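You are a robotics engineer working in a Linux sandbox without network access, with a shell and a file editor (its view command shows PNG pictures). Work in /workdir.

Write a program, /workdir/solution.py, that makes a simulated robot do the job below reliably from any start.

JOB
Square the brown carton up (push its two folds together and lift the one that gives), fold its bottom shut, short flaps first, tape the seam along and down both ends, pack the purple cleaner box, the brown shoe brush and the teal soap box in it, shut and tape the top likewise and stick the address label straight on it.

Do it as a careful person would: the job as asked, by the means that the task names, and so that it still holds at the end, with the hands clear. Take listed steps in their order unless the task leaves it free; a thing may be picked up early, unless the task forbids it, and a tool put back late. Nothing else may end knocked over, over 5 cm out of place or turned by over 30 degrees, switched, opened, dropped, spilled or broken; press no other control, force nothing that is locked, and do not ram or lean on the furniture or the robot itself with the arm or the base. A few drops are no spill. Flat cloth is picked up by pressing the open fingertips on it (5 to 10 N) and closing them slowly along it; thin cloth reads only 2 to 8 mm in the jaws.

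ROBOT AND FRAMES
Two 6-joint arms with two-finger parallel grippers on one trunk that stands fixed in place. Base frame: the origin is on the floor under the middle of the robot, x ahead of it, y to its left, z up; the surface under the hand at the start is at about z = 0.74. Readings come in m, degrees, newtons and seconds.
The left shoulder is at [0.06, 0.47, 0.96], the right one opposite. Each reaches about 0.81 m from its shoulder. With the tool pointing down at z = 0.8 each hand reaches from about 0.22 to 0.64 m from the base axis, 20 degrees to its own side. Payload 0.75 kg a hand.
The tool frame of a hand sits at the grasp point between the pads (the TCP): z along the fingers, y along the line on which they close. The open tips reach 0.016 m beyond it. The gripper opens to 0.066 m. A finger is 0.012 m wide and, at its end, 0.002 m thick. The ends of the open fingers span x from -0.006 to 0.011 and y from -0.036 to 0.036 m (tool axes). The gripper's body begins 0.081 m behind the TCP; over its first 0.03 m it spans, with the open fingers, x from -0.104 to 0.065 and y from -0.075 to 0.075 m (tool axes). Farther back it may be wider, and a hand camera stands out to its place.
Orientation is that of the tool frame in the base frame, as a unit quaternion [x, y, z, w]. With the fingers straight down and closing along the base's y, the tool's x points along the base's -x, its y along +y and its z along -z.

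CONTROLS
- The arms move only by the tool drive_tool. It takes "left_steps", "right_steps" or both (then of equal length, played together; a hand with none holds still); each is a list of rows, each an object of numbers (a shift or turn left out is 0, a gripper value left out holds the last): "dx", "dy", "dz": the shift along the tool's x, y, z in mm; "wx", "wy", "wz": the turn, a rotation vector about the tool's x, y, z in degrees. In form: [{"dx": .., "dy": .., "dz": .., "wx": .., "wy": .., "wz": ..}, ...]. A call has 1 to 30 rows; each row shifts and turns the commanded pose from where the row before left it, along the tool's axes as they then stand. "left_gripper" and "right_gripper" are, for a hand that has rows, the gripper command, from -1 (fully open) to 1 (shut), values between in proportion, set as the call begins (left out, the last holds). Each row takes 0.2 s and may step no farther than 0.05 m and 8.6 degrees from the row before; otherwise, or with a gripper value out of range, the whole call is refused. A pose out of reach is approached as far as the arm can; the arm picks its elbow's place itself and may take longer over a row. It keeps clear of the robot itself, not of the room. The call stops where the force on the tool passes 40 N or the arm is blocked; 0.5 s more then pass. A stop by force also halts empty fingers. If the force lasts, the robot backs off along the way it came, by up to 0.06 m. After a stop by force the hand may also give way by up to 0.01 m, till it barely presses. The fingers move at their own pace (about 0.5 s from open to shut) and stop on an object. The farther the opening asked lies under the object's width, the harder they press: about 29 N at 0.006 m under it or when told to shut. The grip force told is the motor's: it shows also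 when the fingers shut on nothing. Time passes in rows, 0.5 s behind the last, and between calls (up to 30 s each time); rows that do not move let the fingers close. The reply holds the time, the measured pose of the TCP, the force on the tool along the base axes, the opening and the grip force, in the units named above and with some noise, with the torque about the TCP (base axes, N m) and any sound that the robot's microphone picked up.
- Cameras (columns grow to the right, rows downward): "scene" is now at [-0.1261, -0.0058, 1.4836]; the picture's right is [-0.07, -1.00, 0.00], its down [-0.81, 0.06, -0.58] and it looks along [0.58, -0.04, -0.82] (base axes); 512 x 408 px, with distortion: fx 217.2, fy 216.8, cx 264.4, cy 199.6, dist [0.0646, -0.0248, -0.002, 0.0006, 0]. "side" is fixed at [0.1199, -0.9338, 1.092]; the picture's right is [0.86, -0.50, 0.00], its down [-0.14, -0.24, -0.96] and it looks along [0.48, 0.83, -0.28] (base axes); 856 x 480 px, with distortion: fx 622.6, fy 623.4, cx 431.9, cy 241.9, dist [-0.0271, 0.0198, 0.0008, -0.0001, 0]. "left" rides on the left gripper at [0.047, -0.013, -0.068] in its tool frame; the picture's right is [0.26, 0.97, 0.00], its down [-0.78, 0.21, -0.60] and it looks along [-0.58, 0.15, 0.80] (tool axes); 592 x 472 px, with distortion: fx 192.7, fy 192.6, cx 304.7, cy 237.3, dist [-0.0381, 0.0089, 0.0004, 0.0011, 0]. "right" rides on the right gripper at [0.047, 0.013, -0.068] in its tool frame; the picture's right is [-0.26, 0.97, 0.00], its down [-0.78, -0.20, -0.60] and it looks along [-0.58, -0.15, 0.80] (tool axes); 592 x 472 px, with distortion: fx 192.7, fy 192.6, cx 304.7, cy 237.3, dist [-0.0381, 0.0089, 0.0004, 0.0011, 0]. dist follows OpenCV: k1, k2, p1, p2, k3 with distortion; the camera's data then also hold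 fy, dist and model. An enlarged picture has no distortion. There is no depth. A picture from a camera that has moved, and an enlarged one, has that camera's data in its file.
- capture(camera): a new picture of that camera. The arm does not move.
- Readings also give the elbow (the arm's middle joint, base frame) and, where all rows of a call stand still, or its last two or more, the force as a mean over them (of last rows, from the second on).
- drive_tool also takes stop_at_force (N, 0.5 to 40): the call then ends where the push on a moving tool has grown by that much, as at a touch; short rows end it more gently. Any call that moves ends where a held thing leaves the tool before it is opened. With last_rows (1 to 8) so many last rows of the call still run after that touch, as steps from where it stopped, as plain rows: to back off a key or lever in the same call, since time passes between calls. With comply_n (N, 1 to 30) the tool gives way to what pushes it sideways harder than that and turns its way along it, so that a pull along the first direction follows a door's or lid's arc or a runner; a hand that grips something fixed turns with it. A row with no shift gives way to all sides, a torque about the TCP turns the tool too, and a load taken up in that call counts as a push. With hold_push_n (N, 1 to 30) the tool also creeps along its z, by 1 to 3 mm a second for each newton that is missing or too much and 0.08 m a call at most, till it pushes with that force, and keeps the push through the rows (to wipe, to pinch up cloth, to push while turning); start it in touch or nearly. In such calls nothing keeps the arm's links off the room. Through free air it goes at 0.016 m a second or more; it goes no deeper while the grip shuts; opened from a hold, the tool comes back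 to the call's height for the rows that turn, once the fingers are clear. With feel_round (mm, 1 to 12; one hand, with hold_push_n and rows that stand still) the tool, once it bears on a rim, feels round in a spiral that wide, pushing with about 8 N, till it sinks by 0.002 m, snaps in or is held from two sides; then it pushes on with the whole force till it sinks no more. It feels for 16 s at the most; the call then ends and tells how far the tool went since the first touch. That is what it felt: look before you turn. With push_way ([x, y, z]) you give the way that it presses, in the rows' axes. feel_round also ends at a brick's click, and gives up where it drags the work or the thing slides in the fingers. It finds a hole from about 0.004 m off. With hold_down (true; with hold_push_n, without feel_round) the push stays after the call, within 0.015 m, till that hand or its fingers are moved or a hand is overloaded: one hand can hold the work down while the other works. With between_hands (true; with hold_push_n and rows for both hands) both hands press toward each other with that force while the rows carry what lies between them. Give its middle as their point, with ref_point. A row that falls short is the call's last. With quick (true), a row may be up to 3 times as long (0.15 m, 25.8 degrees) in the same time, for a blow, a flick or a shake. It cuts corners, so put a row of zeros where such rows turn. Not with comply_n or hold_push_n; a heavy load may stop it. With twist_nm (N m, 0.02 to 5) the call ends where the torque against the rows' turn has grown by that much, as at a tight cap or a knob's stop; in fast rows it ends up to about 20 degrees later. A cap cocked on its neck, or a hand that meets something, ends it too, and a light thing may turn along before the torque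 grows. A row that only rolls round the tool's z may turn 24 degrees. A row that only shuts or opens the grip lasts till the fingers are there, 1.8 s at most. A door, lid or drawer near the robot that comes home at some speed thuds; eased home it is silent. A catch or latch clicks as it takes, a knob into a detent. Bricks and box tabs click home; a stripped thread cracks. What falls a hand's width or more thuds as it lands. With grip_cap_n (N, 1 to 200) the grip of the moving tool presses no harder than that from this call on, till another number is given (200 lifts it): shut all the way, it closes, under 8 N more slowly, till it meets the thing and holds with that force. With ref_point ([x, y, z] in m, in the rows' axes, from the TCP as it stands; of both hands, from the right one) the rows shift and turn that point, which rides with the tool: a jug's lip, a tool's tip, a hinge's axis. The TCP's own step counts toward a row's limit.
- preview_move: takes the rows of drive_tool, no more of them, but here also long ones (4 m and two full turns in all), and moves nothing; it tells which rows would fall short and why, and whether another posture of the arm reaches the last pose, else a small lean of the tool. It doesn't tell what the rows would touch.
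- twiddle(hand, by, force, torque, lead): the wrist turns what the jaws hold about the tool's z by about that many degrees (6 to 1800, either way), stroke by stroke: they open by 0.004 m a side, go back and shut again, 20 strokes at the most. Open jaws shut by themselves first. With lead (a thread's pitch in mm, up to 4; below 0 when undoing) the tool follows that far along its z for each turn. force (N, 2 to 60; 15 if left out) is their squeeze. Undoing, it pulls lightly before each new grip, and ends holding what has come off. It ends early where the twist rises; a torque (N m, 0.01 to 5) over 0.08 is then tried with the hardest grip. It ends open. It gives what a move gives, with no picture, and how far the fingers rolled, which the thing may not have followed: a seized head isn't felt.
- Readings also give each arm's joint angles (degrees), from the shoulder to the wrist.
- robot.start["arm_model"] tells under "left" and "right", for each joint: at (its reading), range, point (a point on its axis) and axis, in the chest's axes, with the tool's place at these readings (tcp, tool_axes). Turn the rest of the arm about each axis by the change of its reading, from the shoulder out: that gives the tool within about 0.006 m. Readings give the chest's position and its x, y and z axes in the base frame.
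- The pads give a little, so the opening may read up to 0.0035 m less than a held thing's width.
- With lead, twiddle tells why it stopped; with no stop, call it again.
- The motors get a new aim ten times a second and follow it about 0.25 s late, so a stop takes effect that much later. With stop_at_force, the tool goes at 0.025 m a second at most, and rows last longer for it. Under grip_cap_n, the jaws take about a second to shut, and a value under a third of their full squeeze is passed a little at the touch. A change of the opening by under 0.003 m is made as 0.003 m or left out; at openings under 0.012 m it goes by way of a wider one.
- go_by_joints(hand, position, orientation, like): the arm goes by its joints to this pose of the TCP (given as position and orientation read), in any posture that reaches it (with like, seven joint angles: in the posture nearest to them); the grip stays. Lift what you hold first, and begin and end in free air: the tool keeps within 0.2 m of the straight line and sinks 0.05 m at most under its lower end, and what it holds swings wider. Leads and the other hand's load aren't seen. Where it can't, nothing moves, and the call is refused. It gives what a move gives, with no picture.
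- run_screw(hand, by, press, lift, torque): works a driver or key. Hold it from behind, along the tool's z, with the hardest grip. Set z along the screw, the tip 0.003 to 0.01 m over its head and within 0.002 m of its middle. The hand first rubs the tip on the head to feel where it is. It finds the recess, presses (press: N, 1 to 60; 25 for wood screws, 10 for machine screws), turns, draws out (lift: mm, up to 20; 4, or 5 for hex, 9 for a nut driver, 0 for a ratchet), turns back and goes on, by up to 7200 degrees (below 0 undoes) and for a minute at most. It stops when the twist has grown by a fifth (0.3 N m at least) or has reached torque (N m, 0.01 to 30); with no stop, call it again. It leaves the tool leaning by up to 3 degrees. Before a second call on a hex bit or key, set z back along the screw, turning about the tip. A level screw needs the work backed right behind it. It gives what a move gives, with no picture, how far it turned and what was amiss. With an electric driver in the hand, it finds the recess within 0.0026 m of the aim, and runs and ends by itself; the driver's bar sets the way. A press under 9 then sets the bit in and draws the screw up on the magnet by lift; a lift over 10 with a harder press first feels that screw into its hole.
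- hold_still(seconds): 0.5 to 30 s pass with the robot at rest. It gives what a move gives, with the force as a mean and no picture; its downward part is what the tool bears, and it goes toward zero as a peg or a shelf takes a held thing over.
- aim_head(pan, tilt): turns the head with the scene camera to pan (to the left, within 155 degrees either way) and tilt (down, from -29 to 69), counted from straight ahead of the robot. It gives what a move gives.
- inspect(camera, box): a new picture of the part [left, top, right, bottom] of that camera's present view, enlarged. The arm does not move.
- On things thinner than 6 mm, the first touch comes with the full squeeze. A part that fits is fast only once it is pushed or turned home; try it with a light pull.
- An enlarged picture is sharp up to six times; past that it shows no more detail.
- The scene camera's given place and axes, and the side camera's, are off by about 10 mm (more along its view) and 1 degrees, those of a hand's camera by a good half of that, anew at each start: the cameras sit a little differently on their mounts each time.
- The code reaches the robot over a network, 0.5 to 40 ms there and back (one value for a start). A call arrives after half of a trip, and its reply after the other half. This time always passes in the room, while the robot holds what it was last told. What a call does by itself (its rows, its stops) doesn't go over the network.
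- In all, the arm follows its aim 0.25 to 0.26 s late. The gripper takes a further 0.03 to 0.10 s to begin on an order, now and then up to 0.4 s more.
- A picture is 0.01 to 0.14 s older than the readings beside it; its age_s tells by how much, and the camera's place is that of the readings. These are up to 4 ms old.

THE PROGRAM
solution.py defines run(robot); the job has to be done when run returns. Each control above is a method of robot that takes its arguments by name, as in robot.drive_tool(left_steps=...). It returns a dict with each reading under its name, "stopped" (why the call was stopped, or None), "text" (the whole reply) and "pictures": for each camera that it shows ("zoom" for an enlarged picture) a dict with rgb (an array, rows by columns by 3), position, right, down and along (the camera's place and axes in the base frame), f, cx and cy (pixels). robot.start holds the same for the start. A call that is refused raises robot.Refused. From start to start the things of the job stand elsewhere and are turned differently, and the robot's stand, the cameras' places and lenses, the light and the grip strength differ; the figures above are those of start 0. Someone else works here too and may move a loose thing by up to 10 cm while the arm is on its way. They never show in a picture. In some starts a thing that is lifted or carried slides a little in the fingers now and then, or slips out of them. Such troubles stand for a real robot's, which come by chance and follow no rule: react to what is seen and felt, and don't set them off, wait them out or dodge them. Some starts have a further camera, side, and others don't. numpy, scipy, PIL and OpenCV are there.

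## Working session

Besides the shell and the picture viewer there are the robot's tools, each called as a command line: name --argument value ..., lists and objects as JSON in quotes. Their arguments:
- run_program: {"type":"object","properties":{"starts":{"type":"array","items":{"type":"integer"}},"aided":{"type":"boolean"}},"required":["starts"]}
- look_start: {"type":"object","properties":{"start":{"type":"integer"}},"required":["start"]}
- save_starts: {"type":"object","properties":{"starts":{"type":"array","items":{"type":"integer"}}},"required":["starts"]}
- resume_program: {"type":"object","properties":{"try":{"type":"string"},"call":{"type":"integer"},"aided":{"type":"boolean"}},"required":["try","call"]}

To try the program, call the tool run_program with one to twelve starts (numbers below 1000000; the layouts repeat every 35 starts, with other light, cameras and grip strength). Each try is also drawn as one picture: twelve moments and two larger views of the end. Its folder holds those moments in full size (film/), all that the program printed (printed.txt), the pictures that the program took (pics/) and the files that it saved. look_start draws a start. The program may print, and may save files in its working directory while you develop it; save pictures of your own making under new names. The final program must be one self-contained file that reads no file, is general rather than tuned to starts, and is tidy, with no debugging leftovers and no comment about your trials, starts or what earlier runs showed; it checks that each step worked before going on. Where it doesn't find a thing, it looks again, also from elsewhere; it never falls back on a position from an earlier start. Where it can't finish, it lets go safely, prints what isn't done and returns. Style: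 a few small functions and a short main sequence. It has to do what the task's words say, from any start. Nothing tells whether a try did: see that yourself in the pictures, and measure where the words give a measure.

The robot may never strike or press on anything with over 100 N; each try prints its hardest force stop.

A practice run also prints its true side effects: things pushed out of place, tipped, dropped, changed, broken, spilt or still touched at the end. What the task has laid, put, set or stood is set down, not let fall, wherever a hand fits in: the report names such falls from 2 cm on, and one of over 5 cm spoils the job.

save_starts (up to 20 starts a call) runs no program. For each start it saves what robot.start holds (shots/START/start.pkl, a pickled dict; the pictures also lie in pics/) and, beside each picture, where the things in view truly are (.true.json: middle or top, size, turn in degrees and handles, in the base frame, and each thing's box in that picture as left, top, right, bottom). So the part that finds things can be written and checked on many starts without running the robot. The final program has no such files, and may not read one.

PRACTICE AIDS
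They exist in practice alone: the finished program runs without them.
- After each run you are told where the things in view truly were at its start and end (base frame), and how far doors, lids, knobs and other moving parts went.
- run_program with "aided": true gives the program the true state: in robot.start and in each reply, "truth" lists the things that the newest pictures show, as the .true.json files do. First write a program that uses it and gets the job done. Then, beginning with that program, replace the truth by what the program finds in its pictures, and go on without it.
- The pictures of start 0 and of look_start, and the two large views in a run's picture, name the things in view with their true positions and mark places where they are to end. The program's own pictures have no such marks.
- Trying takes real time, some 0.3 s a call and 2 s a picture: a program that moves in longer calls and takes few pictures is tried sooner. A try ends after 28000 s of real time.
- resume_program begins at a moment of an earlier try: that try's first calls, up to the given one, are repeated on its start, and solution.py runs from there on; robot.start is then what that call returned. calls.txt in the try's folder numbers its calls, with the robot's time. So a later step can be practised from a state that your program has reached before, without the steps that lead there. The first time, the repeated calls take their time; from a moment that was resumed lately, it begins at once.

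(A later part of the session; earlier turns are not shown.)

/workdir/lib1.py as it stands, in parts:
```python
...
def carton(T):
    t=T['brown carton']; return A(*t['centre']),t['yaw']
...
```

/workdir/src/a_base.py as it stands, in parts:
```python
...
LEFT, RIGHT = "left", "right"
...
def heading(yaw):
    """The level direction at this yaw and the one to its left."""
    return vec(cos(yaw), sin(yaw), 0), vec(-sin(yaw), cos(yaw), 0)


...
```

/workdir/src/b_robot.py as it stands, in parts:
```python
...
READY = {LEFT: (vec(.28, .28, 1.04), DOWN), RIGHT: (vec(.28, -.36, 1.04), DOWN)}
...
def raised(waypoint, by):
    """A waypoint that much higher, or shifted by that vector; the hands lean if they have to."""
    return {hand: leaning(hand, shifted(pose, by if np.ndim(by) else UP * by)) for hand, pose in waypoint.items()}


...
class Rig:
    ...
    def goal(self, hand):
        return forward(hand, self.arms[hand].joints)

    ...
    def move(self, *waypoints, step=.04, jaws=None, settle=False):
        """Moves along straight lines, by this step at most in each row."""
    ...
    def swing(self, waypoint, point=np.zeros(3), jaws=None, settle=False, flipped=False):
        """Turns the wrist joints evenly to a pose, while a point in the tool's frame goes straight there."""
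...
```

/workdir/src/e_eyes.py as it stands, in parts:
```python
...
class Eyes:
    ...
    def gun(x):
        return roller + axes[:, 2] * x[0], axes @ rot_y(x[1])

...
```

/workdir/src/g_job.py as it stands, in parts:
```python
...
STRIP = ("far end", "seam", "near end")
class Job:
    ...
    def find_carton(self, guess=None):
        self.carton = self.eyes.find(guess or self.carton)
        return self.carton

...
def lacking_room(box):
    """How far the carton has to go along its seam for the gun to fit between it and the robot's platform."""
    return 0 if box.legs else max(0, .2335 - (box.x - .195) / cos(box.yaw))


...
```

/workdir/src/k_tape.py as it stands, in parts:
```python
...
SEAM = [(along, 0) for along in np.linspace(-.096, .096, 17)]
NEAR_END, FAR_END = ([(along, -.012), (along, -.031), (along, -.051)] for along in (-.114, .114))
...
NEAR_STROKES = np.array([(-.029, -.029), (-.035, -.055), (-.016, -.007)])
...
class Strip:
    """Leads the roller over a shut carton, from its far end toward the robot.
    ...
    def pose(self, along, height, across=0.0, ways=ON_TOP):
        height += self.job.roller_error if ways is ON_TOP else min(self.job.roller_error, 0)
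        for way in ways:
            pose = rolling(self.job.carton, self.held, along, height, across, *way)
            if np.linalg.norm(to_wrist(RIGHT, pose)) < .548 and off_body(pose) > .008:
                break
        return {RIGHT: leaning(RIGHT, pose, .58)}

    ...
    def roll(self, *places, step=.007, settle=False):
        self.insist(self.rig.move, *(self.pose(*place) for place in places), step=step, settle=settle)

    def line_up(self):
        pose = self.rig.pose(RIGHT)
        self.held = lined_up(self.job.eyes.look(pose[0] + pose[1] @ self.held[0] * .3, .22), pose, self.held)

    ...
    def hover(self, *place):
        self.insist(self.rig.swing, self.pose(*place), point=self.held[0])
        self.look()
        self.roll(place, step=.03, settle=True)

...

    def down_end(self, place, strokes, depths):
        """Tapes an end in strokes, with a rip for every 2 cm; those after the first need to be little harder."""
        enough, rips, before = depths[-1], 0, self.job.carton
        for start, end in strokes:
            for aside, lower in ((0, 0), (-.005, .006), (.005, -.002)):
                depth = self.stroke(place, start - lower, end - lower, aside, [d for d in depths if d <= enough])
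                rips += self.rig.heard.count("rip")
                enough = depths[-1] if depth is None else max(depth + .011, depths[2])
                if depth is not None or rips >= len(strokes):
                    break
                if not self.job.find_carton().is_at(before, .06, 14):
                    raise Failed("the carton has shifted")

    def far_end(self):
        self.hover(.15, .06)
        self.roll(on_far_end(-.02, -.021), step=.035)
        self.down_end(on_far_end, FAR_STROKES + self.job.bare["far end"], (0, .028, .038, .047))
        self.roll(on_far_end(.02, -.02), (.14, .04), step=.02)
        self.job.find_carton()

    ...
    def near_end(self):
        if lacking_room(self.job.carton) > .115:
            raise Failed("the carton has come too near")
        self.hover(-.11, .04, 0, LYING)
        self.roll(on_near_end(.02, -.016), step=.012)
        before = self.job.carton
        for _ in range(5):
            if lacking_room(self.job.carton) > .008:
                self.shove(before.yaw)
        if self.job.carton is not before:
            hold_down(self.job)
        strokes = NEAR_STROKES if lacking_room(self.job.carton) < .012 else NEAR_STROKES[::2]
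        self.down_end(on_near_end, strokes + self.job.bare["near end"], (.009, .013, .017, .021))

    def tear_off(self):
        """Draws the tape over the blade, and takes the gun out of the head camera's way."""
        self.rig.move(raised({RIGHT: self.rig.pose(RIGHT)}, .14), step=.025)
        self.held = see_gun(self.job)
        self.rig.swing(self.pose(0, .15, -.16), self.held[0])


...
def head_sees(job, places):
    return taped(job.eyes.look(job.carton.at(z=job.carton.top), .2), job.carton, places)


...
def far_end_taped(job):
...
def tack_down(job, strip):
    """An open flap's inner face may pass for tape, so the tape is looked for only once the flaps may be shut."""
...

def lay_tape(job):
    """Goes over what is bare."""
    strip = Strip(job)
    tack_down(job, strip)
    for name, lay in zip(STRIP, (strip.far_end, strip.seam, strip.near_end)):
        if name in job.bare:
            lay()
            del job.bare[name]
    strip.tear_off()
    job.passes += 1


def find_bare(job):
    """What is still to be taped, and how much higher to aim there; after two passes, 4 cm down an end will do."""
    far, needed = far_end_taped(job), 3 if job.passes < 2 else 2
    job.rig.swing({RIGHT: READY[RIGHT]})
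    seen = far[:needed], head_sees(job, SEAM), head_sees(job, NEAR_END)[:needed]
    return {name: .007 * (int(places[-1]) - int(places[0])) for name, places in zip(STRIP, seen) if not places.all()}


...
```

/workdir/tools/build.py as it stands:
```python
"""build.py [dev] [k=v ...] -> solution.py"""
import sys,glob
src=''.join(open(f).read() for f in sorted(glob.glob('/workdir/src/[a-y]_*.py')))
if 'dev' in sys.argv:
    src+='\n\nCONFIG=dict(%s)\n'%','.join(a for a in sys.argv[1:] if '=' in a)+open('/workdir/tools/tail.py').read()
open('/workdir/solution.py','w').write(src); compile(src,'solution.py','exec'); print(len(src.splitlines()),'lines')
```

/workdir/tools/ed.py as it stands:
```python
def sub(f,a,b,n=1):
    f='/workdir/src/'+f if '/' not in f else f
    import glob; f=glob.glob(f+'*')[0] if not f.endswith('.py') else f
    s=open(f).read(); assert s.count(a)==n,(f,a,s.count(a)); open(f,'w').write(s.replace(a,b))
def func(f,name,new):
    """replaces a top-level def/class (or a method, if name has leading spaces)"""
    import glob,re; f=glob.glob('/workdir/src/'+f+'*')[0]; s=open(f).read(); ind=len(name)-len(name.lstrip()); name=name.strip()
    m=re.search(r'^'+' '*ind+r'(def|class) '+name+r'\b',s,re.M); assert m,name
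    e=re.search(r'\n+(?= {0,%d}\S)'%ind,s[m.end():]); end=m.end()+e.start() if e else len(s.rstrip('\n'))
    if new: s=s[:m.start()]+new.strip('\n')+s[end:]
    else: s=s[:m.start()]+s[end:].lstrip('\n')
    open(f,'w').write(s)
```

```bash
cd /workdir/tools; cat > /tmp/ed4.py <<'E'
from ed import *
func('k_','    seam','''    def along_top(self, start, again):
        """The arm gives way sideways as it presses; that is measured and made up for as the roller goes."""
        give, w, farther = .006, heading(self.job.carton.yaw)[1], (0, .007, .012, .004)[again]
        self.hover(start + farther, .035)
        for along in np.linspace(start + farther, -.099 - farther * .7, round((start + .099) / .048) + 1):
            self.roll((along, -.011 - .002 * again, np.interp(along, (.05, .09), (.006, .002)) - give), step=.008)
            self.line_up()
            (p, R), (goal, aimed) = self.rig.pose(RIGHT), self.rig.goal(RIGHT)
            give = np.clip((p - goal + (R - aimed) @ self.held[0]) @ w, 0, .012)
        self.roll((-.097, .03), step=.012)

    def seam(self):
        """Rolls along the seam, and again over any gap that the head camera shows below the raised gun."""
        start = .094
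        for again in range(self.job.passes, self.job.passes + 3):
            self.along_top(start, again % 4)
            self.roll((-.03, .15), step=.025)
            self.job.find_carton()
            bare = np.array(SEAM[:13])[~head_sees(self.job, SEAM[:13]), 0]
            if not len(bare):
                break
            start = np.clip(bare.max() + .03, -.04, .094)
        self.roll((-.097, .04), step=.03)
''')
sub('k_','''        strokes = NEAR_STROKES if lacking_room(self.job.carton) < .012 else NEAR_STROKES[::2]
        self.down_end(on_near_end, strokes + self.job.bare["near end"], (.009, .013, .017, .021))
''','''        strokes = NEAR_STROKES if lacking_room(self.job.carton) < .012 else NEAR_STROKES[::2]
        self.down_end(on_near_end, strokes, self.job.bare["near end"], (.009, .013, .017, .021))
''')
sub('k_','FAR_STROKES + self.job.bare["far end"], (0','FAR_STROKES, self.job.bare["far end"], (0')
sub('k_','def down_end(self, place, strokes, depths):','def down_end(self, place, strokes, higher, depths):')
sub('k_','''        for start, end in strokes:
''','''        for start, end in strokes[-1:] + higher if higher > 0 else strokes + higher:     # the last is the topmost
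''')
func('k_','lay_tape','''def gaps(job, seen):
    """What is still to be taped, and how much higher to aim there; after two passes, 4 cm down an end will do."""
    seen = {name: places[:2] if job.passes > 1 and name != "seam" else places for name, places in seen.items()}
    return {name: .007 * (int(places[-1]) - int(places[0])) for name, places in seen.items() if not places.all()}


def lay_tape(job):
    """Goes over what is bare, and once more over the near end if that shows a gap."""
    strip = Strip(job)
    tack_down(job, strip)
    for again in (False, True):
        for name, lay in zip(STRIP, (strip.far_end, strip.seam, strip.near_end)):
            if name in job.bare:
                lay()
                del job.bare[name]
        strip.tear_off()
        job.find_carton()
        job.bare = {} if again else gaps(job, {"near end": head_sees(job, NEAR_END)})
        if not job.bare:
            break
    job.passes += 1
''')
func('k_','find_bare','''def find_bare(job):
    far = far_end_taped(job)
    job.rig.swing({RIGHT: READY[RIGHT]})
    return gaps(job, dict(zip(STRIP, (far, head_sees(job, SEAM), head_sees(job, NEAR_END)))))
''')
E
PYTHONPATH=.:$PYTHONPATH python /tmp/ed4.py; python build.py >/dev/null; python lint.py; grep -n "Strip\.\|head_sees\|taped" tail.py | cut -c1-220; sed -n '/def down_end/,/def far_end/p' ../src/k_tape.py
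```

```text
unused ['run']
undefined []
81:_line=Strip.line_up; LINES=[]
87:Strip.line_up=dev_line
88:_stroke=Strip.stroke
103:Strip.stroke=dev_stroke
104:_taped=taped; TAPED=[]
105:def taped(view,box,places):
106:    b=_taped(view,box,places); spy=SPY[0]; hand=view.size[0]>550
108:    TAPED.append((hand,spy.pics,view.origin,view.axes,view.white,vars(box),places,b)); pickle.dump(TAPED,open('taped.pkl','wb')); return b
138:_near=Strip.near_end; JOLT=[]
143:Strip.near_end=dev_near
    def down_end(self, place, strokes, higher, depths):
        """Tapes an end in strokes, with a rip for every 2 cm; those after the first need to be little harder."""
        enough, rips, before = depths[-1], 0, self.job.carton
        for start, end in strokes[-1:] + higher if higher > 0 else strokes + higher:     # the last is the topmost
            for aside, lower in ((0, 0), (-.005, .006), (.005, -.002)):
                depth = self.stroke(place, start - lower, end - lower, aside, [d for d in depths if d <= enough])
                rips += self.rig.heard.count("rip")
                enough = depths[-1] if depth is None else max(depth + .011, depths[2])
                if depth is not None or rips >= len(strokes):
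                    break
                if not self.job.find_carton().is_at(before, .06, 14):
                    raise Failed("the carton has shifted")

    def far_end(self):
```

```bash
cd /workdir; for s in 2188 2183 2191; do f=runs/109_start$s/log.txt; m=$(grep -n 'at 4[0-9] N' $f | head -1| cut -d: -f1); sed -n "$((m-7)),$((m+1))p" $f | cut -c1-170; echo; done; sed -n '/^def pick/,/^def park/p' src/h_goods.py | head -70
```

```text
  49   55.9 take_good:8          d16 L[-2  3 -2] w60 F11 
     find pic29 take_good:8 cleaner box (0.290 0.102 -81) 0.1s
  51   57.1 reach_round:4        d3  L[-2  1  0] w60 F5 
  52   57.9 reach_round:4        d1  L[-1  1 -2] w60 F6 
  53   58.6 reach_round:4        d1  L[ 0  1 -2] w60 F14 
  54   60.0 reach_round:5        d4  L[ 2 -2  8] w60 F19 
  55   60.9 reach_round:7        d2  L[ 5 -7 20] w60 F32 
  56   61.8 reach_round:7        d1  L[ 5 -7 21] w60 F7 stopped in row 1 (left hand):  at 46 N
!! park: stopped in row 1 (left hand): the force on the tool passed its limit at 46 N (the re

 136  172.3 square_up:8          d2  L[ 0 -1  2] w0 F18 R[3 0 4] w65 F23 
 137  173.3 square_up:8          d2  L[ 0 -2  5] w0 F27 
 138  174.3 square_up:9          d2  L[-2 -1  5] w0 F15 R[ 0 -1  2] w66 F12 
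 139  175.2 square_up:11         d2  L[-1 -1  0] w0 F11 R[ 1 -1  2] w66 F6 
 140  175.9 square_up:11         d1  R[2 1 2] w66 F9 
 141  176.7 square_up:11         d1  L[ 2 -2  1] w0 F5 R[ 0  1 -1] w66 F6 
 142  180.6 square_up:12         d17 L[ 6  7 -1] w0 F10 R[  5 -13  -5] w66 F20 
 143  183.1 square_up:16         d30 L[  13 -158 -135] w0 F5 R[  29 -226   33] w66 F3 stopped in row 10 (right hand):  at 40 N
!! square_up: stopped in row 10 (right hand): the force on the tool passed its limit at 40 N 

     find pic42 slide_flat:4 carton (0.358 -0.042 -88) 0.2s
 141  180.6 square_up:6          d11 L[-1 -2  2] w0 F14 R[0 0 2] w66 F13 
     find pic43 square_up:6 carton (0.358 -0.043 -88) 0.1s
 143  182.0 square_up:7          d3  L[ 0 -1 -2] w0 F11 R[ 0 -1 -1] w66 F6 
 144  183.1 square_up:8          d3  L[ 0 -1 -1] w0 F12 R[ 0 -2 -2] w66 F10 
 145  184.0 square_up:8          d2  L[ 0 -1 -1] w0 F11 R[ 0 -2 -2] w66 F10 
 146  185.2 square_up:8          d2  L[ 1 -1  2] w0 F16 R[ 1 -2  2] w65 F26 
 147  186.6 square_up:8          d2  L[ 2 -3  6] w0 F1 R[ 1 -2  5] w65 F6 stopped in row 2 (right hand):  at 40 N
!! square_up: stopped in row 2 (right hand): the force on the tool passed its limit at 40 N (
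```

```bash
cd /workdir; sed -n '/^def reach_round/,/^def take_good/p' src/h_goods.py | head -30;  sed -n '/^def take_good/,/^def [a-z_]*(/p' src/h_goods.py | head -24; grep -h "square_up:8 " runs/109_start2191/log.txt runs/109_start2170/log.txt runs/109_start2172/log.txt | cut -c1-100
```

```text
def reach_round(rig, good, hold):
    """Lowers the open hand round a thing; if a finger lands on it, again a little to either side."""
    for aside in (0, .006, -.006):
        grasp = {LEFT: holding(good.moved(heading(good.yaw)[1] * aside), *hold)}
        rig.swing(raised(grasp, .045), settle=True)
        rig.move(raised(grasp, .012), step=.012)
        if rig.pose(LEFT)[0][2] < grasp[LEFT][0][2] + .021:
            rig.move(grasp, step=.012, settle=True)
            return grasp
        rig.move(raised(grasp, .045))
    raise Failed(f"a finger has come down on the {good.name}")


def take_good(job, good, choose):
def take_good(job, good, choose):
    """Picks a thing up with the grasp that choose(thing) gives; returns the thing as it lay, and the hold."""
    rig = job.rig

    def hover(thing):
        _, end, hold = choose(thing)
        return raised({LEFT: holding(end, *hold)}, .11)

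    job.goods[good.name] = job.approach(good, hover, jaws={LEFT: opening_for(good)})
    clearance, good, hold = choose(job.goods[good.name])
    if clearance < -.004:
        raise Failed(f"there is no room for the hand round the {good.name}")
    grasp = reach_round(rig, good, hold)
    rig.take([LEFT], good.size[1] * .55, good.size[1] + .006)
    job.put_back = lambda: carry_to(job, good, grasp, OVER_FLAPS + .015)
    rig.move(raised(grasp, .04), raised(grasp, CARRY), step=.03)
    return good, hold


def set_down(job, good, place, slack=.018):
 144  183.1 square_up:8          d3  L[ 0 -1 -1] w0 F12 R[ 0 -2 -2] w66 F10 
 145  184.0 square_up:8          d2  L[ 0 -1 -1] w0 F11 R[ 0 -2 -2] w66 F10 
 146  185.2 square_up:8          d2  L[ 1 -1  2] w0 F16 R[ 1 -2  2] w65 F26 
 147  186.6 square_up:8          d2  L[ 2 -3  6] w0 F1 R[ 1 -2  5] w65 F6 stopped in row 2 (right ha
 158  199.4 square_up:8          d3  L[ 0  1 -1] w0 F11 R[ 0 -1 -2] w66 F11 
 159  200.3 square_up:8          d2  L[ 0  0 -2] w0 F10 R[ 0 -1 -1] w66 F10 
 160  201.3 square_up:8          d2  L[1 0 1] w0 F19 R[ 1 -2  2] w65 F27 
 161  202.2 square_up:8          d2  L[ 2 -2  6] w0 F26 R[ 1 -2  5] w65 F37 
 126  161.2 square_up:8          d3  L[-1 -1 -2] w0 F11 R[-1 -2  0] w66 F10 
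 127  162.1 square_up:8          d2  L[-1 -2 -2] w0 F11 R[ 0 -2 -1] w66 F13 
 128  163.0 square_up:8          d2  L[ 0 -2  0] w0 F10 R[ 0 -3  2] w65 F27 
 129  163.9 square_up:8          d2  L[ 0 -3  3] w0 F24 
 125  159.8 square_up:8          d3  L[-1  0 -1] w0 F11 R[-1 -2  0] w66 F11 
 126  160.8 square_up:8          d2  L[-2  0 -1] w0 F11 R[-1 -1 -1] w66 F11 
 127  161.7 square_up:8          d2  L[-2  0  0] w0 F12 R[ 0 -2  2] w65 F19 
 128  162.6 square_up:8          d2  L[ 0 -1  4] w0 F20 R[ 0 -2  5] w65 F30 
```

```bash
cd /workdir/tools; cat > /tmp/ed5.py <<'E'
from ed import *
sub('h_','''        rig.move(raised(grasp, .012), step=.012)
        if rig.pose(LEFT)[0][2] < grasp[LEFT][0][2] + .021:
            rig.move(grasp, step=.012, settle=True)
            return grasp
''','''        if all(gets_down(raised(grasp, height)) for height in (.012, 0)):
            rig.move(grasp, settle=True)
            return grasp
''')
sub('h_','''    for aside in (0, .006, -.006):
        grasp =''','''    def gets_down(waypoint):
        rig.move(waypoint, step=.012)
        return rig.pose(LEFT)[0][2] < waypoint[LEFT][0][2] + .009

    for aside in (0, .006, -.006):
        grasp =''')
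E
PYTHONPATH=.:$PYTHONPATH python /tmp/ed5.py; python build.py >/dev/null; python lint.py; python build.py dev tries=6
```

```text
unused ['run']
undefined []
2347 lines
```

run_program --starts '[2182,2186,2189,2190,2192,2193,2194,2195,2196,2197,2198,2199]'

```text
start 2182: the program ran to its end; ended at 913 s after 646 calls; force stops 0; side effects: none; picture: runs/111_start2182/film.png
truly, at the start (base frame, m): brown carton middle [0.488, -0.095, 0.742], turned -90.0 degrees; purple cleaner box middle [0.339, 0.135, 0.761], turned -111.0 degrees; brown carton inside top [0.448, -0.095, 0.818], turned -90.0 degrees; brown shoe brush middle [0.431, 0.13, 0.756], turned -93.0 degrees; teal soap box middle [0.503, 0.12, 0.754], turned -95.0 degrees; address label middle [0.586, 0.13, 0.815], turned -90.0 degrees; brown carton front bottom flap middle [0.404, -0.095, 0.742], turned to 0.0 degrees (shut 90.0, open 0.0); brown carton left bottom flap middle [0.408, -0.06, 0.748], turned to 0.0 degrees (shut 90.0, open 0.0); brown carton back bottom flap middle [0.404, -0.245, 0.751], turned to 0.0 degrees (shut 90.0, open 0.0); brown carton left wall middle [0.488, -0.06, 0.748], turned to 2.0 degrees (shut 90.0, open 0.0); label feeder middle [0.624, 0.13, 0.777], turned -90.0 degrees; brown carton back wall middle [0.488, -0.245, 0.751], turned to 178.0 degrees (shut 90.0, open 0.0); folded teal t-shirt middle [0.478, 0.463, 0.771], turned -89.0 degrees; brown carton left top flap middle [0.568, -0.06, 0.748], turned to 0.0 degrees (shut 90.0, open 0.0); brown carton front top flap middle [0.572, -0.095, 0.742], turned to 0.0 degrees (shut 90.0, open 0.0); folded teal t-shirt middle [0.481, 0.467, 0.75], turned -91.0 degrees
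truly, at the end (base frame, m): brown carton middle [0.428, -0.121, 0.787], turned 170.0 degrees; purple cleaner box middle [0.434, -0.089, 0.768], turned -7.0 degrees; brown carton inside top [0.44, -0.046, 0.748], turned 170.0 degrees; brown shoe brush middle [0.401, -0.022, 0.764], turned -9.0 degrees; teal soap box middle [0.503, -0.037, 0.761], turned -9.0 degrees; address label middle [0.435, -0.082, 0.836], turned -98.0 degrees; brown carton front top flap middle [0.434, -0.084, 0.833], turned to 89.7 degrees (shut 90.0, open 0.0); folded teal t-shirt middle [0.478, 0.463, 0.771], turned -89.0 degrees; red tape gun middle [0.499, -0.476, 0.769], turned 12.0 degrees; brown carton right top flap middle [0.367, -0.033, 0.829], turned to 89.8 degrees (shut 90.0, open 0.0); folded teal t-shirt middle [0.481, 0.467, 0.75], turned -91.0 degrees; brown carton back top flap middle [0.445, -0.007, 0.833], turned to 90.2 degrees (shut 90.0, open 0.0); brown carton back wall middle [0.451, 0.03, 0.787], turned to 90.9 degrees (shut 90.0, open 0.0); brown carton right wall middle [0.329, -0.027, 0.787], turned to 89.1 degrees (shut 90.0, open 0.0); yellow knob middle [0.363, -0.632, 0.75], turned 90.0 degrees; brown carton left top flap middle [0.512, -0.058, 0.829], turned to 89.8 degrees (shut 90.0, open 0.0)
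truly, parts that move: brown carton front bottom flap turns from 90 (shut) to 0 (open) degrees: 0 at the start, -1.4 to 90.6 on the way, 90 at the end; brown carton left bottom flap turns from 90 (shut) to 0 (open) degrees: 0 at the start, -8.9 to 158.4 on the way, 89.7 at the end; brown carton back bottom flap turns from 90 (shut) to 0 (open) degrees: 0 at the start, -0.8 to 90.8 on the way, 90 at the end; brown carton left wall turns from 90 (shut) to 0 (open) degrees: 2 at the start, 2 to 135 on the way, 89.1 at the end; brown carton back wall turns from 90 (shut) to 0 (open) degrees: 178 at the start, 45 to 178 on the way, 90.9 at the end; brown carton left top flap turns from 90 (shut) to 0 (open) degrees: 0 at the start, 0 to 120.5 on the way, 89.8 at the end; brown carton front top flap turns from 90 (shut) to 0 (open) degrees: 0 at the start, -91.6 to 90.3 on the way, 89.7 at the end; brown carton back top flap turns from 90 (shut) to 0 (open) degrees: 0 at the start, -86.2 to 90.3 on the way, 90.2 at the end

start 2186: the program ran to its end; ended at 1068 s after 759 calls; force stops 0; side effects: none; picture: runs/111_start2186/film.png
truly, at the start (base frame, m): brown carton middle [0.438, -0.195, 0.742], turned -90.0 degrees; purple cleaner box middle [0.305, 0.001, 0.761], turned 100.0 degrees; brown carton inside top [0.398, -0.195, 0.818], turned -90.0 degrees; brown shoe brush middle [0.417, 0.127, 0.756], turned 122.0 degrees; teal soap box middle [0.398, 0.007, 0.754], turned 82.0 degrees; address label middle [0.536, 0.03, 0.815], turned -90.0 degrees; brown carton back bottom flap middle [0.354, -0.345, 0.751], turned to 0.0 degrees (shut 90.0, open 0.0); brown carton back wall middle [0.438, -0.345, 0.751], turned to 178.0 degrees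 (shut 90.0, open 0.0); brown carton back top flap middle [0.522, -0.345, 0.751], turned to 0.0 degrees (shut 90.0, open 0.0); brown carton front bottom flap middle [0.354, -0.195, 0.742], turned to 0.0 degrees (shut 90.0, open 0.0); brown carton left bottom flap middle [0.358, -0.16, 0.748], turned to 0.0 degrees (shut 90.0, open 0.0); label feeder middle [0.574, 0.03, 0.777], turned -90.0 degrees; brown carton left wall middle [0.438, -0.16, 0.748], turned to 2.0 degrees (shut 90.0, open 0.0); brown carton front top flap middle [0.522, -0.195, 0.742], turned to 0.0 degrees (shut 90.0, open 0.0); brown carton left top flap middle [0.518, -0.16, 0.748], turned to 0.0 degrees (shut 90.0, open 0.0); folded teal t-shirt middle [0.428, 0.363, 0.771], turned -89.0 degrees
truly, at the end (base frame, m): brown carton middle [0.407, -0.162, 0.787], turned 161.0 degrees; purple cleaner box middle [0.414, -0.137, 0.768], turned 163.0 degrees; brown carton inside top [0.431, -0.089, 0.748], turned 161.0 degrees; brown shoe brush middle [0.389, -0.06, 0.764], turned 163.0 degrees; teal soap box middle [0.493, -0.096, 0.761], turned 162.0 degrees; address label middle [0.421, -0.125, 0.835], turned -106.0 degrees; folded teal t-shirt middle [0.428, 0.363, 0.771], turned -89.0 degrees; folded teal t-shirt middle [0.431, 0.367, 0.75], turned -91.0 degrees; brown carton front top flap middle [0.419, -0.126, 0.833], turned to 89.9 degrees (shut 90.0, open 0.0); brown carton right top flap middle [0.36, -0.064, 0.829], turned to 89.9 degrees (shut 90.0, open 0.0); red tape gun middle [0.446, -0.566, 0.769], turned 10.0 degrees; brown carton left top flap middle [0.499, -0.112, 0.829], turned to 89.9 degrees (shut 90.0, open 0.0); brown carton right wall middle [0.324, -0.053, 0.787],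 turned to 88.8 degrees (shut 90.0, open 0.0); brown carton front bottom flap middle [0.419, -0.126, 0.742], turned to 90.0 degrees (shut 90.0, open 0.0); brown carton back top flap middle [0.441, -0.051, 0.833], turned to 90.2 degrees (shut 90.0, open 0.0); brown carton back wall middle [0.453, -0.015, 0.787], turned to 91.2 degrees (shut 90.0, open 0.0)
truly, parts that move: brown carton back bottom flap turns from 90 (shut) to 0 (open) degrees: 0 at the start, -1.9 to 90.7 on the way, 90 at the end; brown carton back wall turns from 90 (shut) to 0 (open) degrees: 178 at the start, 45 to 178 on the way, 91.2 at the end; brown carton back top flap turns from 90 (shut) to 0 (open) degrees: 0 at the start, -82.7 to 90.3 on the way, 90.2 at the end; brown carton front bottom flap turns from 90 (shut) to 0 (open) degrees: 0 at the start, -1.5 to 90.5 on the way, 90 at the end; brown carton left bottom flap turns from 90 (shut) to 0 (open) degrees: 0 at the start, -9 to 158.5 on the way, 89.7 at the end; brown carton left wall turns from 90 (shut) to 0 (open) degrees: 2 at the start, 2 to 135 on the way, 88.8 at the end; brown carton front top flap turns from 90 (shut) to 0 (open) degrees: 0 at the start, -88.9 to 90.3 on the way, 89.9 at the end; brown carton left top flap turns from 90 (shut) to 0 (open) degrees: 0 at the start, 0 to 119.1 on the way, 89.9 at the end
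seal_bottom: tape is missing on the far end

start 2189: the program ran to its end; ended at 909 s after 652 calls; force stops 0; side effects: none; picture: runs/111_start2189/film.png
truly, at the start (base frame, m): brown carton middle [0.438, -0.195, 0.742], turned -90.0 degrees; purple cleaner box middle [0.38, 0.034, 0.761], turned 180.0 degrees; brown carton inside top [0.398, -0.195, 0.818], turned -90.0 degrees; brown shoe brush middle [0.417, -0.042, 0.756], turned 171.0 degrees; teal soap box middle [0.437, 0.128, 0.754], turned -14.0 degrees; address label middle [0.536, 0.03, 0.815], turned -90.0 degrees; brown carton front bottom flap middle [0.354, -0.195, 0.742], turned to 0.0 degrees (shut 90.0, open 0.0); brown carton left bottom flap middle [0.358, -0.16, 0.748], turned to 0.0 degrees (shut 90.0, open 0.0); brown carton back bottom flap middle [0.354, -0.345, 0.751], turned to 0.0 degrees (shut 90.0, open 0.0); brown carton left wall middle [0.438, -0.16, 0.748], turned to 2.0 degrees (shut 90.0, open 0.0); brown carton back wall middle [0.438, -0.345, 0.751], turned to 178.0 degrees (shut 90.0, open 0.0); brown carton right bottom flap middle [0.358, -0.38, 0.744], turned to -0.0 degrees (shut 90.0, open 0.0); label feeder middle [0.574, 0.03, 0.777], turned -90.0 degrees; brown carton right wall middle [0.438, -0.38, 0.744], turned to 2.0 degrees (shut 90.0, open 0.0); brown carton left top flap middle [0.518, -0.16, 0.748], turned to 0.0 degrees (shut 90.0, open 0.0); brown carton front top flap middle [0.522, -0.195, 0.742], turned to 0.0 degrees (shut 90.0, open 0.0)
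truly, at the end (base frame, m): brown carton middle [0.399, -0.165, 0.787], turned 161.0 degrees; purple cleaner box middle [0.404, -0.137, 0.768], turned 160.0 degrees; brown carton inside top [0.424, -0.093, 0.748], turned 161.0 degrees; brown shoe brush middle [0.381, -0.059, 0.764], turned 161.0 degrees; teal soap box middle [0.485, -0.099, 0.761], turned -20.0 degrees; address label middle [0.412, -0.125, 0.835], turned -107.0 degrees; folded teal t-shirt middle [0.428, 0.363, 0.771], turned -89.0 degrees; folded teal t-shirt middle [0.431, 0.367, 0.75], turned -91.0 degrees; brown carton front top flap middle [0.412, -0.129, 0.833], turned to 89.6 degrees (shut 90.0, open 0.0); brown carton right top flap middle [0.354, -0.068, 0.829], turned to 89.8 degrees (shut 90.0, open 0.0); brown carton left top flap middle [0.493, -0.117, 0.829], turned to 89.8 degrees (shut 90.0, open 0.0); red tape gun middle [0.465, -0.573, 0.769], turned 11.0 degrees; brown carton front bottom flap middle [0.412, -0.129, 0.742], turned to 90.0 degrees (shut 90.0, open 0.0); brown carton right wall middle [0.318, -0.055, 0.787], turned to 89.2 degrees (shut 90.0, open 0.0); brown carton back top flap middle [0.435, -0.056, 0.833], turned to 90.2 degrees (shut 90.0, open 0.0); brown carton left wall middle [0.529, -0.129, 0.787], turned to 89.2 degrees (shut 90.0, open 0.0)
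truly, parts that move: brown carton front bottom flap turns from 90 (shut) to 0 (open) degrees: 0 at the start, -0.6 to 90.8 on the way, 90 at the end; brown carton left bottom flap turns from 90 (shut) to 0 (open) degrees: 0 at the start, -6.4 to 158.5 on the way, 89.7 at the end; brown carton back bottom flap turns from 90 (shut) to 0 (open) degrees: 0 at the start, -1.4 to 91.2 on the way, 90 at the end; brown carton left wall turns from 90 (shut) to 0 (open) degrees: 2 at the start, 2 to 135 on the way, 89.2 at the end; brown carton back wall turns from 90 (shut) to 0 (open) degrees: 178 at the start, 45 to 178 on the way, 90.8 at the end; brown carton right bottom flap turns from 90 (shut) to 0 (open) degrees: -0 at the start, -8 to 158.6 on the way, 89.7 at the end; brown carton right wall turns from 90 (shut) to 0 (open) degrees: 2 at the start, 2 to 135 on the way, 89.2 at the end; brown carton left top flap turns from 90 (shut) to 0 (open) degrees: 0 at the start, 0 to 118.7 on the way, 89.8 at the end

start 2190: the program ran to its end; ended at 997 s after 737 calls; force stops 0; side effects: none; picture: runs/111_start2190/film.png
truly, at the start (base frame, m): purple cleaner box middle [0.33, -0.074, 0.761], turned 64.0 degrees; brown carton inside top [0.462, -0.174, 0.818], turned -96.0 degrees; brown shoe brush middle [0.341, 0.095, 0.756], turned -93.0 degrees; teal soap box middle [0.453, 0.012, 0.754], turned 104.0 degrees; address label middle [0.554, 0.046, 0.815], turned -73.0 degrees; brown carton left bottom flap middle [0.426, -0.135, 0.748], turned to 0.0 degrees (shut 90.0, open 0.0); brown carton front bottom flap middle [0.418, -0.169, 0.742], turned to 0.0 degrees (shut 90.0, open 0.0); brown carton back bottom flap middle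 [0.402, -0.318, 0.751], turned to 0.0 degrees (shut 90.0, open 0.0); brown carton left wall middle [0.505, -0.144, 0.748], turned to 2.0 degrees (shut 90.0, open 0.0); brown carton back wall middle [0.485, -0.327, 0.751], turned to 178.0 degrees (shut 90.0, open 0.0); brown carton left top flap middle [0.585, -0.152, 0.748], turned to 0.0 degrees (shut 90.0, open 0.0); brown carton front top flap middle [0.585, -0.188, 0.742], turned to 0.0 degrees (shut 90.0, open 0.0); brown carton back top flap middle [0.568, -0.337, 0.751], turned to 0.0 degrees (shut 90.0, open 0.0); label feeder middle [0.59, 0.057, 0.777], turned -73.0 degrees
truly, at the end (base frame, m): brown carton middle [0.396, -0.147, 0.787], turned 164.0 degrees; purple cleaner box middle [0.407, -0.117, 0.768], turned 164.0 degrees; brown carton inside top [0.417, -0.073, 0.748], turned 164.0 degrees; brown shoe brush middle [0.379, -0.043, 0.764], turned -16.0 degrees; teal soap box middle [0.478, -0.074, 0.761], turned 165.0 degrees; address label middle [0.407, -0.107, 0.835], turned -104.0 degrees; folded teal t-shirt middle [0.428, 0.415, 0.771], turned -89.0 degrees; brown carton front top flap middle [0.406, -0.11, 0.833], turned to 89.4 degrees (shut 90.0, open 0.0); folded teal t-shirt middle [0.431, 0.418, 0.75], turned -91.0 degrees; brown carton right top flap middle [0.345, -0.052, 0.829], turned to 89.9 degrees (shut 90.0, open 0.0); red tape gun middle [0.458, -0.546, 0.769], turned 10.0 degrees; brown carton left top flap middle [0.486, -0.094, 0.829], turned to 89.9 degrees (shut 90.0, open 0.0); brown carton right wall middle [0.308, -0.042, 0.787], turned to 88.7 degrees (shut 90.0, open 0.0); brown carton front bottom flap middle [0.406, -0.11, 0.742], turned to 90.0 degrees (shut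 90.0, open 0.0); brown carton back top flap middle [0.425, -0.035, 0.833], turned to 90.2 degrees (shut 90.0, open 0.0); brown carton back wall middle [0.435, 0.002, 0.787], turned to 91.3 degrees (shut 90.0, open 0.0)
truly, parts that move: brown carton left bottom flap turns from 90 (shut) to 0 (open) degrees: 0 at the start, -11.3 to 158.5 on the way, 89.7 at the end; brown carton front bottom flap turns from 90 (shut) to 0 (open) degrees: 0 at the start, -0.8 to 90.6 on the way, 90 at the end; brown carton back bottom flap turns from 90 (shut) to 0 (open) degrees: 0 at the start, -0.8 to 90.8 on the way, 90 at the end; brown carton left wall turns from 90 (shut) to 0 (open) degrees: 2 at the start, 2 to 135 on the way, 88.7 at the end; brown carton back wall turns from 90 (shut) to 0 (open) degrees: 178 at the start, 45 to 178 on the way, 91.3 at the end; brown carton left top flap turns from 90 (shut) to 0 (open) degrees: 0 at the start, 0 to 114.8 on the way, 89.9 at the end; brown carton front top flap turns from 90 (shut) to 0 (open) degrees: 0 at the start, -90.6 to 90.3 on the way, 89.4 at the end; brown carton back top flap turns from 90 (shut) to 0 (open) degrees: 0 at the start, -82.9 to 90.3 on the way, 90.2 at the end
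park: stopped in row 7 (left hand): the held thing left the tool; the commanded pose is no

start 2192: the program ran to its end; ended at 916 s after 639 calls; force stops 0; side effects: none; picture: runs/111_start2192/film.png
truly, at the start (base frame, m): brown carton middle [0.418, -0.253, 0.742], turned -94.0 degrees; purple cleaner box middle [0.32, -0.041, 0.761], turned -96.0 degrees; brown carton inside top [0.379, -0.251, 0.818], turned -94.0 degrees; brown shoe brush middle [0.452, -0.056, 0.756], turned -54.0 degrees; teal soap box middle [0.448, 0.081, 0.754], turned 78.0 degrees; address label middle [0.545, 0.013, 0.815], turned -89.0 degrees; brown carton back bottom flap middle [0.325, -0.397, 0.751], turned to 0.0 degrees (shut 90.0, open 0.0); brown carton back wall middle [0.408, -0.403, 0.751], turned to 178.0 degrees (shut 90.0, open 0.0); brown carton right bottom flap middle [0.326, -0.433, 0.744], turned to -0.0 degrees (shut 90.0, open 0.0); brown carton front bottom flap middle [0.335, -0.248, 0.742], turned to 0.0 degrees (shut 90.0, open 0.0); brown carton left bottom flap middle [0.341, -0.213, 0.748], turned to 0.0 degrees (shut 90.0, open 0.0); brown carton left wall middle [0.421, -0.218, 0.748], turned to 2.0 degrees (shut 90.0, open 0.0); brown carton back top flap middle [0.492, -0.409, 0.751], turned to 0.0 degrees (shut 90.0, open 0.0); brown carton front top flap middle [0.502, -0.259, 0.742], turned to 0.0 degrees (shut 90.0, open 0.0); brown carton left top flap middle [0.5, -0.224, 0.748], turned to 0.0 degrees (shut 90.0, open 0.0); label feeder middle [0.583, 0.014, 0.777], turned -89.0 degrees
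truly, at the end (base frame, m): brown carton middle [0.4, -0.171, 0.787], turned 163.0 degrees; purple cleaner box middle [0.415, -0.147, 0.768], turned -17.0 degrees; brown carton inside top [0.423, -0.098, 0.748], turned 163.0 degrees; brown shoe brush middle [0.383, -0.068, 0.764], turned -16.0 degrees; teal soap box middle [0.481, -0.101, 0.761], turned 164.0 degrees; address label middle [0.414, -0.133, 0.835], turned -105.0 degrees; folded teal t-shirt middle [0.428, 0.313, 0.771], turned -89.0 degrees; folded teal t-shirt middle [0.431, 0.317, 0.75], turned -91.0 degrees; brown carton front top flap middle [0.412, -0.135, 0.833], turned to 89.8 degrees (shut 90.0, open 0.0); brown carton right top flap middle [0.352, -0.076, 0.829], turned to 89.8 degrees (shut 90.0, open 0.0); brown carton left top flap middle [0.492, -0.119, 0.829], turned to 89.8 degrees (shut 90.0, open 0.0); brown carton right wall middle [0.315, -0.065, 0.787], turned to 89.3 degrees (shut 90.0, open 0.0); brown carton front bottom flap middle [0.412, -0.135, 0.742], turned to 90.0 degrees (shut 90.0, open 0.0); brown carton back top flap middle [0.433, -0.06, 0.833], turned to 90.1 degrees (shut 90.0, open 0.0); brown carton right bottom flap middle [0.352, -0.076, 0.745], turned to 89.7 degrees (shut 90.0, open 0.0); brown carton left wall middle [0.529, -0.13, 0.787], turned to 89.3 degrees (shut 90.0, open 0.0)
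truly, parts that move: brown carton back bottom flap turns from 90 (shut) to 0 (open) degrees: 0 at the start, -1.6 to 91.1 on the way, 90 at the end; brown carton back wall turns from 90 (shut) to 0 (open) degrees: 178 at the start, 45 to 178 on the way, 90.7 at the end; brown carton right bottom flap turns from 90 (shut) to 0 (open) degrees: -0 at the start, -10.7 to 158.5 on the way, 89.7 at the end; brown carton front bottom flap turns from 90 (shut) to 0 (open) degrees: 0 at the start, -0.8 to 90.9 on the way, 90 at the end; brown carton left bottom flap turns from 90 (shut) to 0 (open) degrees: 0 at the start, -9.1 to 158.7 on the way, 89.7 at the end; brown carton left wall turns from 90 (shut) to 0 (open) degrees: 2 at the start, 2 to 135 on the way, 89.3 at the end; brown carton back top flap turns from 90 (shut) to 0 (open) degrees: 0 at the start, -88.6 to 90.3 on the way, 90.1 at the end; brown carton front top flap turns from 90 (shut) to 0 (open) degrees: 0 at the start, -96 to 90.3 on the way, 89.8 at the end

start 2193: the program ran to its end; ended at 950 s after 699 calls; force stops 0; side effects: none; picture: runs/111_start2193/film.png
truly, at the start (base frame, m): brown carton middle [0.441, -0.161, 0.742], turned -123.0 degrees; purple cleaner box middle [0.291, 0.064, 0.761], turned 94.0 degrees; brown carton inside top [0.408, -0.139, 0.818], turned -123.0 degrees; brown shoe brush middle [0.358, 0.087, 0.756], turned -84.0 degrees; teal soap box middle [0.446, 0.093, 0.754], turned -95.0 degrees; address label middle [0.547, 0.098, 0.815], turned -111.0 degrees; brown carton front bottom flap middle [0.371, -0.115, 0.742], turned to 0.0 degrees (shut 90.0, open 0.0); brown carton left bottom flap middle [0.393, -0.088, 0.748],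 turned to 0.0 degrees (shut 90.0, open 0.0); brown carton left wall middle [0.46, -0.131, 0.748], turned to 2.0 degrees (shut 90.0, open 0.0); brown carton back bottom flap middle [0.29, -0.241, 0.751], turned to 0.0 degrees (shut 90.0, open 0.0); brown carton back wall middle [0.36, -0.287, 0.751], turned to 178.0 degrees (shut 90.0, open 0.0); brown carton front top flap middle [0.512, -0.206, 0.742], turned to 0.0 degrees (shut 90.0, open 0.0); brown carton left top flap middle [0.527, -0.174, 0.748], turned to 0.0 degrees (shut 90.0, open 0.0); brown carton back top flap middle [0.431, -0.332, 0.751], turned to 0.0 degrees (shut 90.0, open 0.0); label feeder middle [0.583, 0.084, 0.777], turned -111.0 degrees; folded teal t-shirt middle [0.428, 0.413, 0.771], turned -89.0 degrees
truly, at the end (base frame, m): brown carton middle [0.427, -0.136, 0.787], turned 168.0 degrees; purple cleaner box middle [0.432, -0.107, 0.768], turned 167.0 degrees; brown carton inside top [0.443, -0.061, 0.748], turned 168.0 degrees; brown shoe brush middle [0.402, -0.031, 0.764], turned -12.0 degrees; teal soap box middle [0.502, -0.055, 0.761], turned -13.0 degrees; address label middle [0.433, -0.097, 0.836], turned -101.0 degrees; folded teal t-shirt middle [0.428, 0.413, 0.771], turned -89.0 degrees; folded teal t-shirt middle [0.431, 0.417, 0.75], turned -91.0 degrees; brown carton front top flap middle [0.435, -0.099, 0.833], turned to 89.7 degrees (shut 90.0, open 0.0); red tape gun middle [0.487, -0.513, 0.769], turned 19.0 degrees; brown carton right top flap middle [0.37, -0.045, 0.829], turned to 89.8 degrees (shut 90.0, open 0.0); brown carton back top flap middle [0.449, -0.023, 0.833], turned to 90.2 degrees (shut 90.0, open 0.0); brown carton back wall middle [0.457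, 0.014, 0.787], turned to 91.2 degrees (shut 90.0, open 0.0); brown carton right wall middle [0.332, -0.037, 0.787], turned to 88.8 degrees (shut 90.0, open 0.0); brown carton left top flap middle [0.514, -0.077, 0.829], turned to 89.8 degrees (shut 90.0, open 0.0); brown carton front bottom flap middle [0.435, -0.099, 0.742], turned to 90.0 degrees (shut 90.0, open 0.0)
truly, parts that move: brown carton front bottom flap turns from 90 (shut) to 0 (open) degrees: 0 at the start, -0.5 to 90.5 on the way, 90 at the end; brown carton left bottom flap turns from 90 (shut) to 0 (open) degrees: 0 at the start, -9.1 to 159.1 on the way, 89.7 at the end; brown carton left wall turns from 90 (shut) to 0 (open) degrees: 2 at the start, 2 to 135 on the way, 88.8 at the end; brown carton back bottom flap turns from 90 (shut) to 0 (open) degrees: 0 at the start, -1.2 to 90.5 on the way, 90 at the end; brown carton back wall turns from 90 (shut) to 0 (open) degrees: 178 at the start, 45 to 178 on the way, 91.2 at the end; brown carton front top flap turns from 90 (shut) to 0 (open) degrees: 0 at the start, -86.4 to 90.3 on the way, 89.7 at the end; brown carton left top flap turns from 90 (shut) to 0 (open) degrees: 0 at the start, 0 to 115.9 on the way, 89.8 at the end; brown carton back top flap turns from 90 (shut) to 0 (open) degrees: 0 at the start, -87.9 to 90.3 on the way, 90.2 at the end
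park: the jaws did not close on the thing

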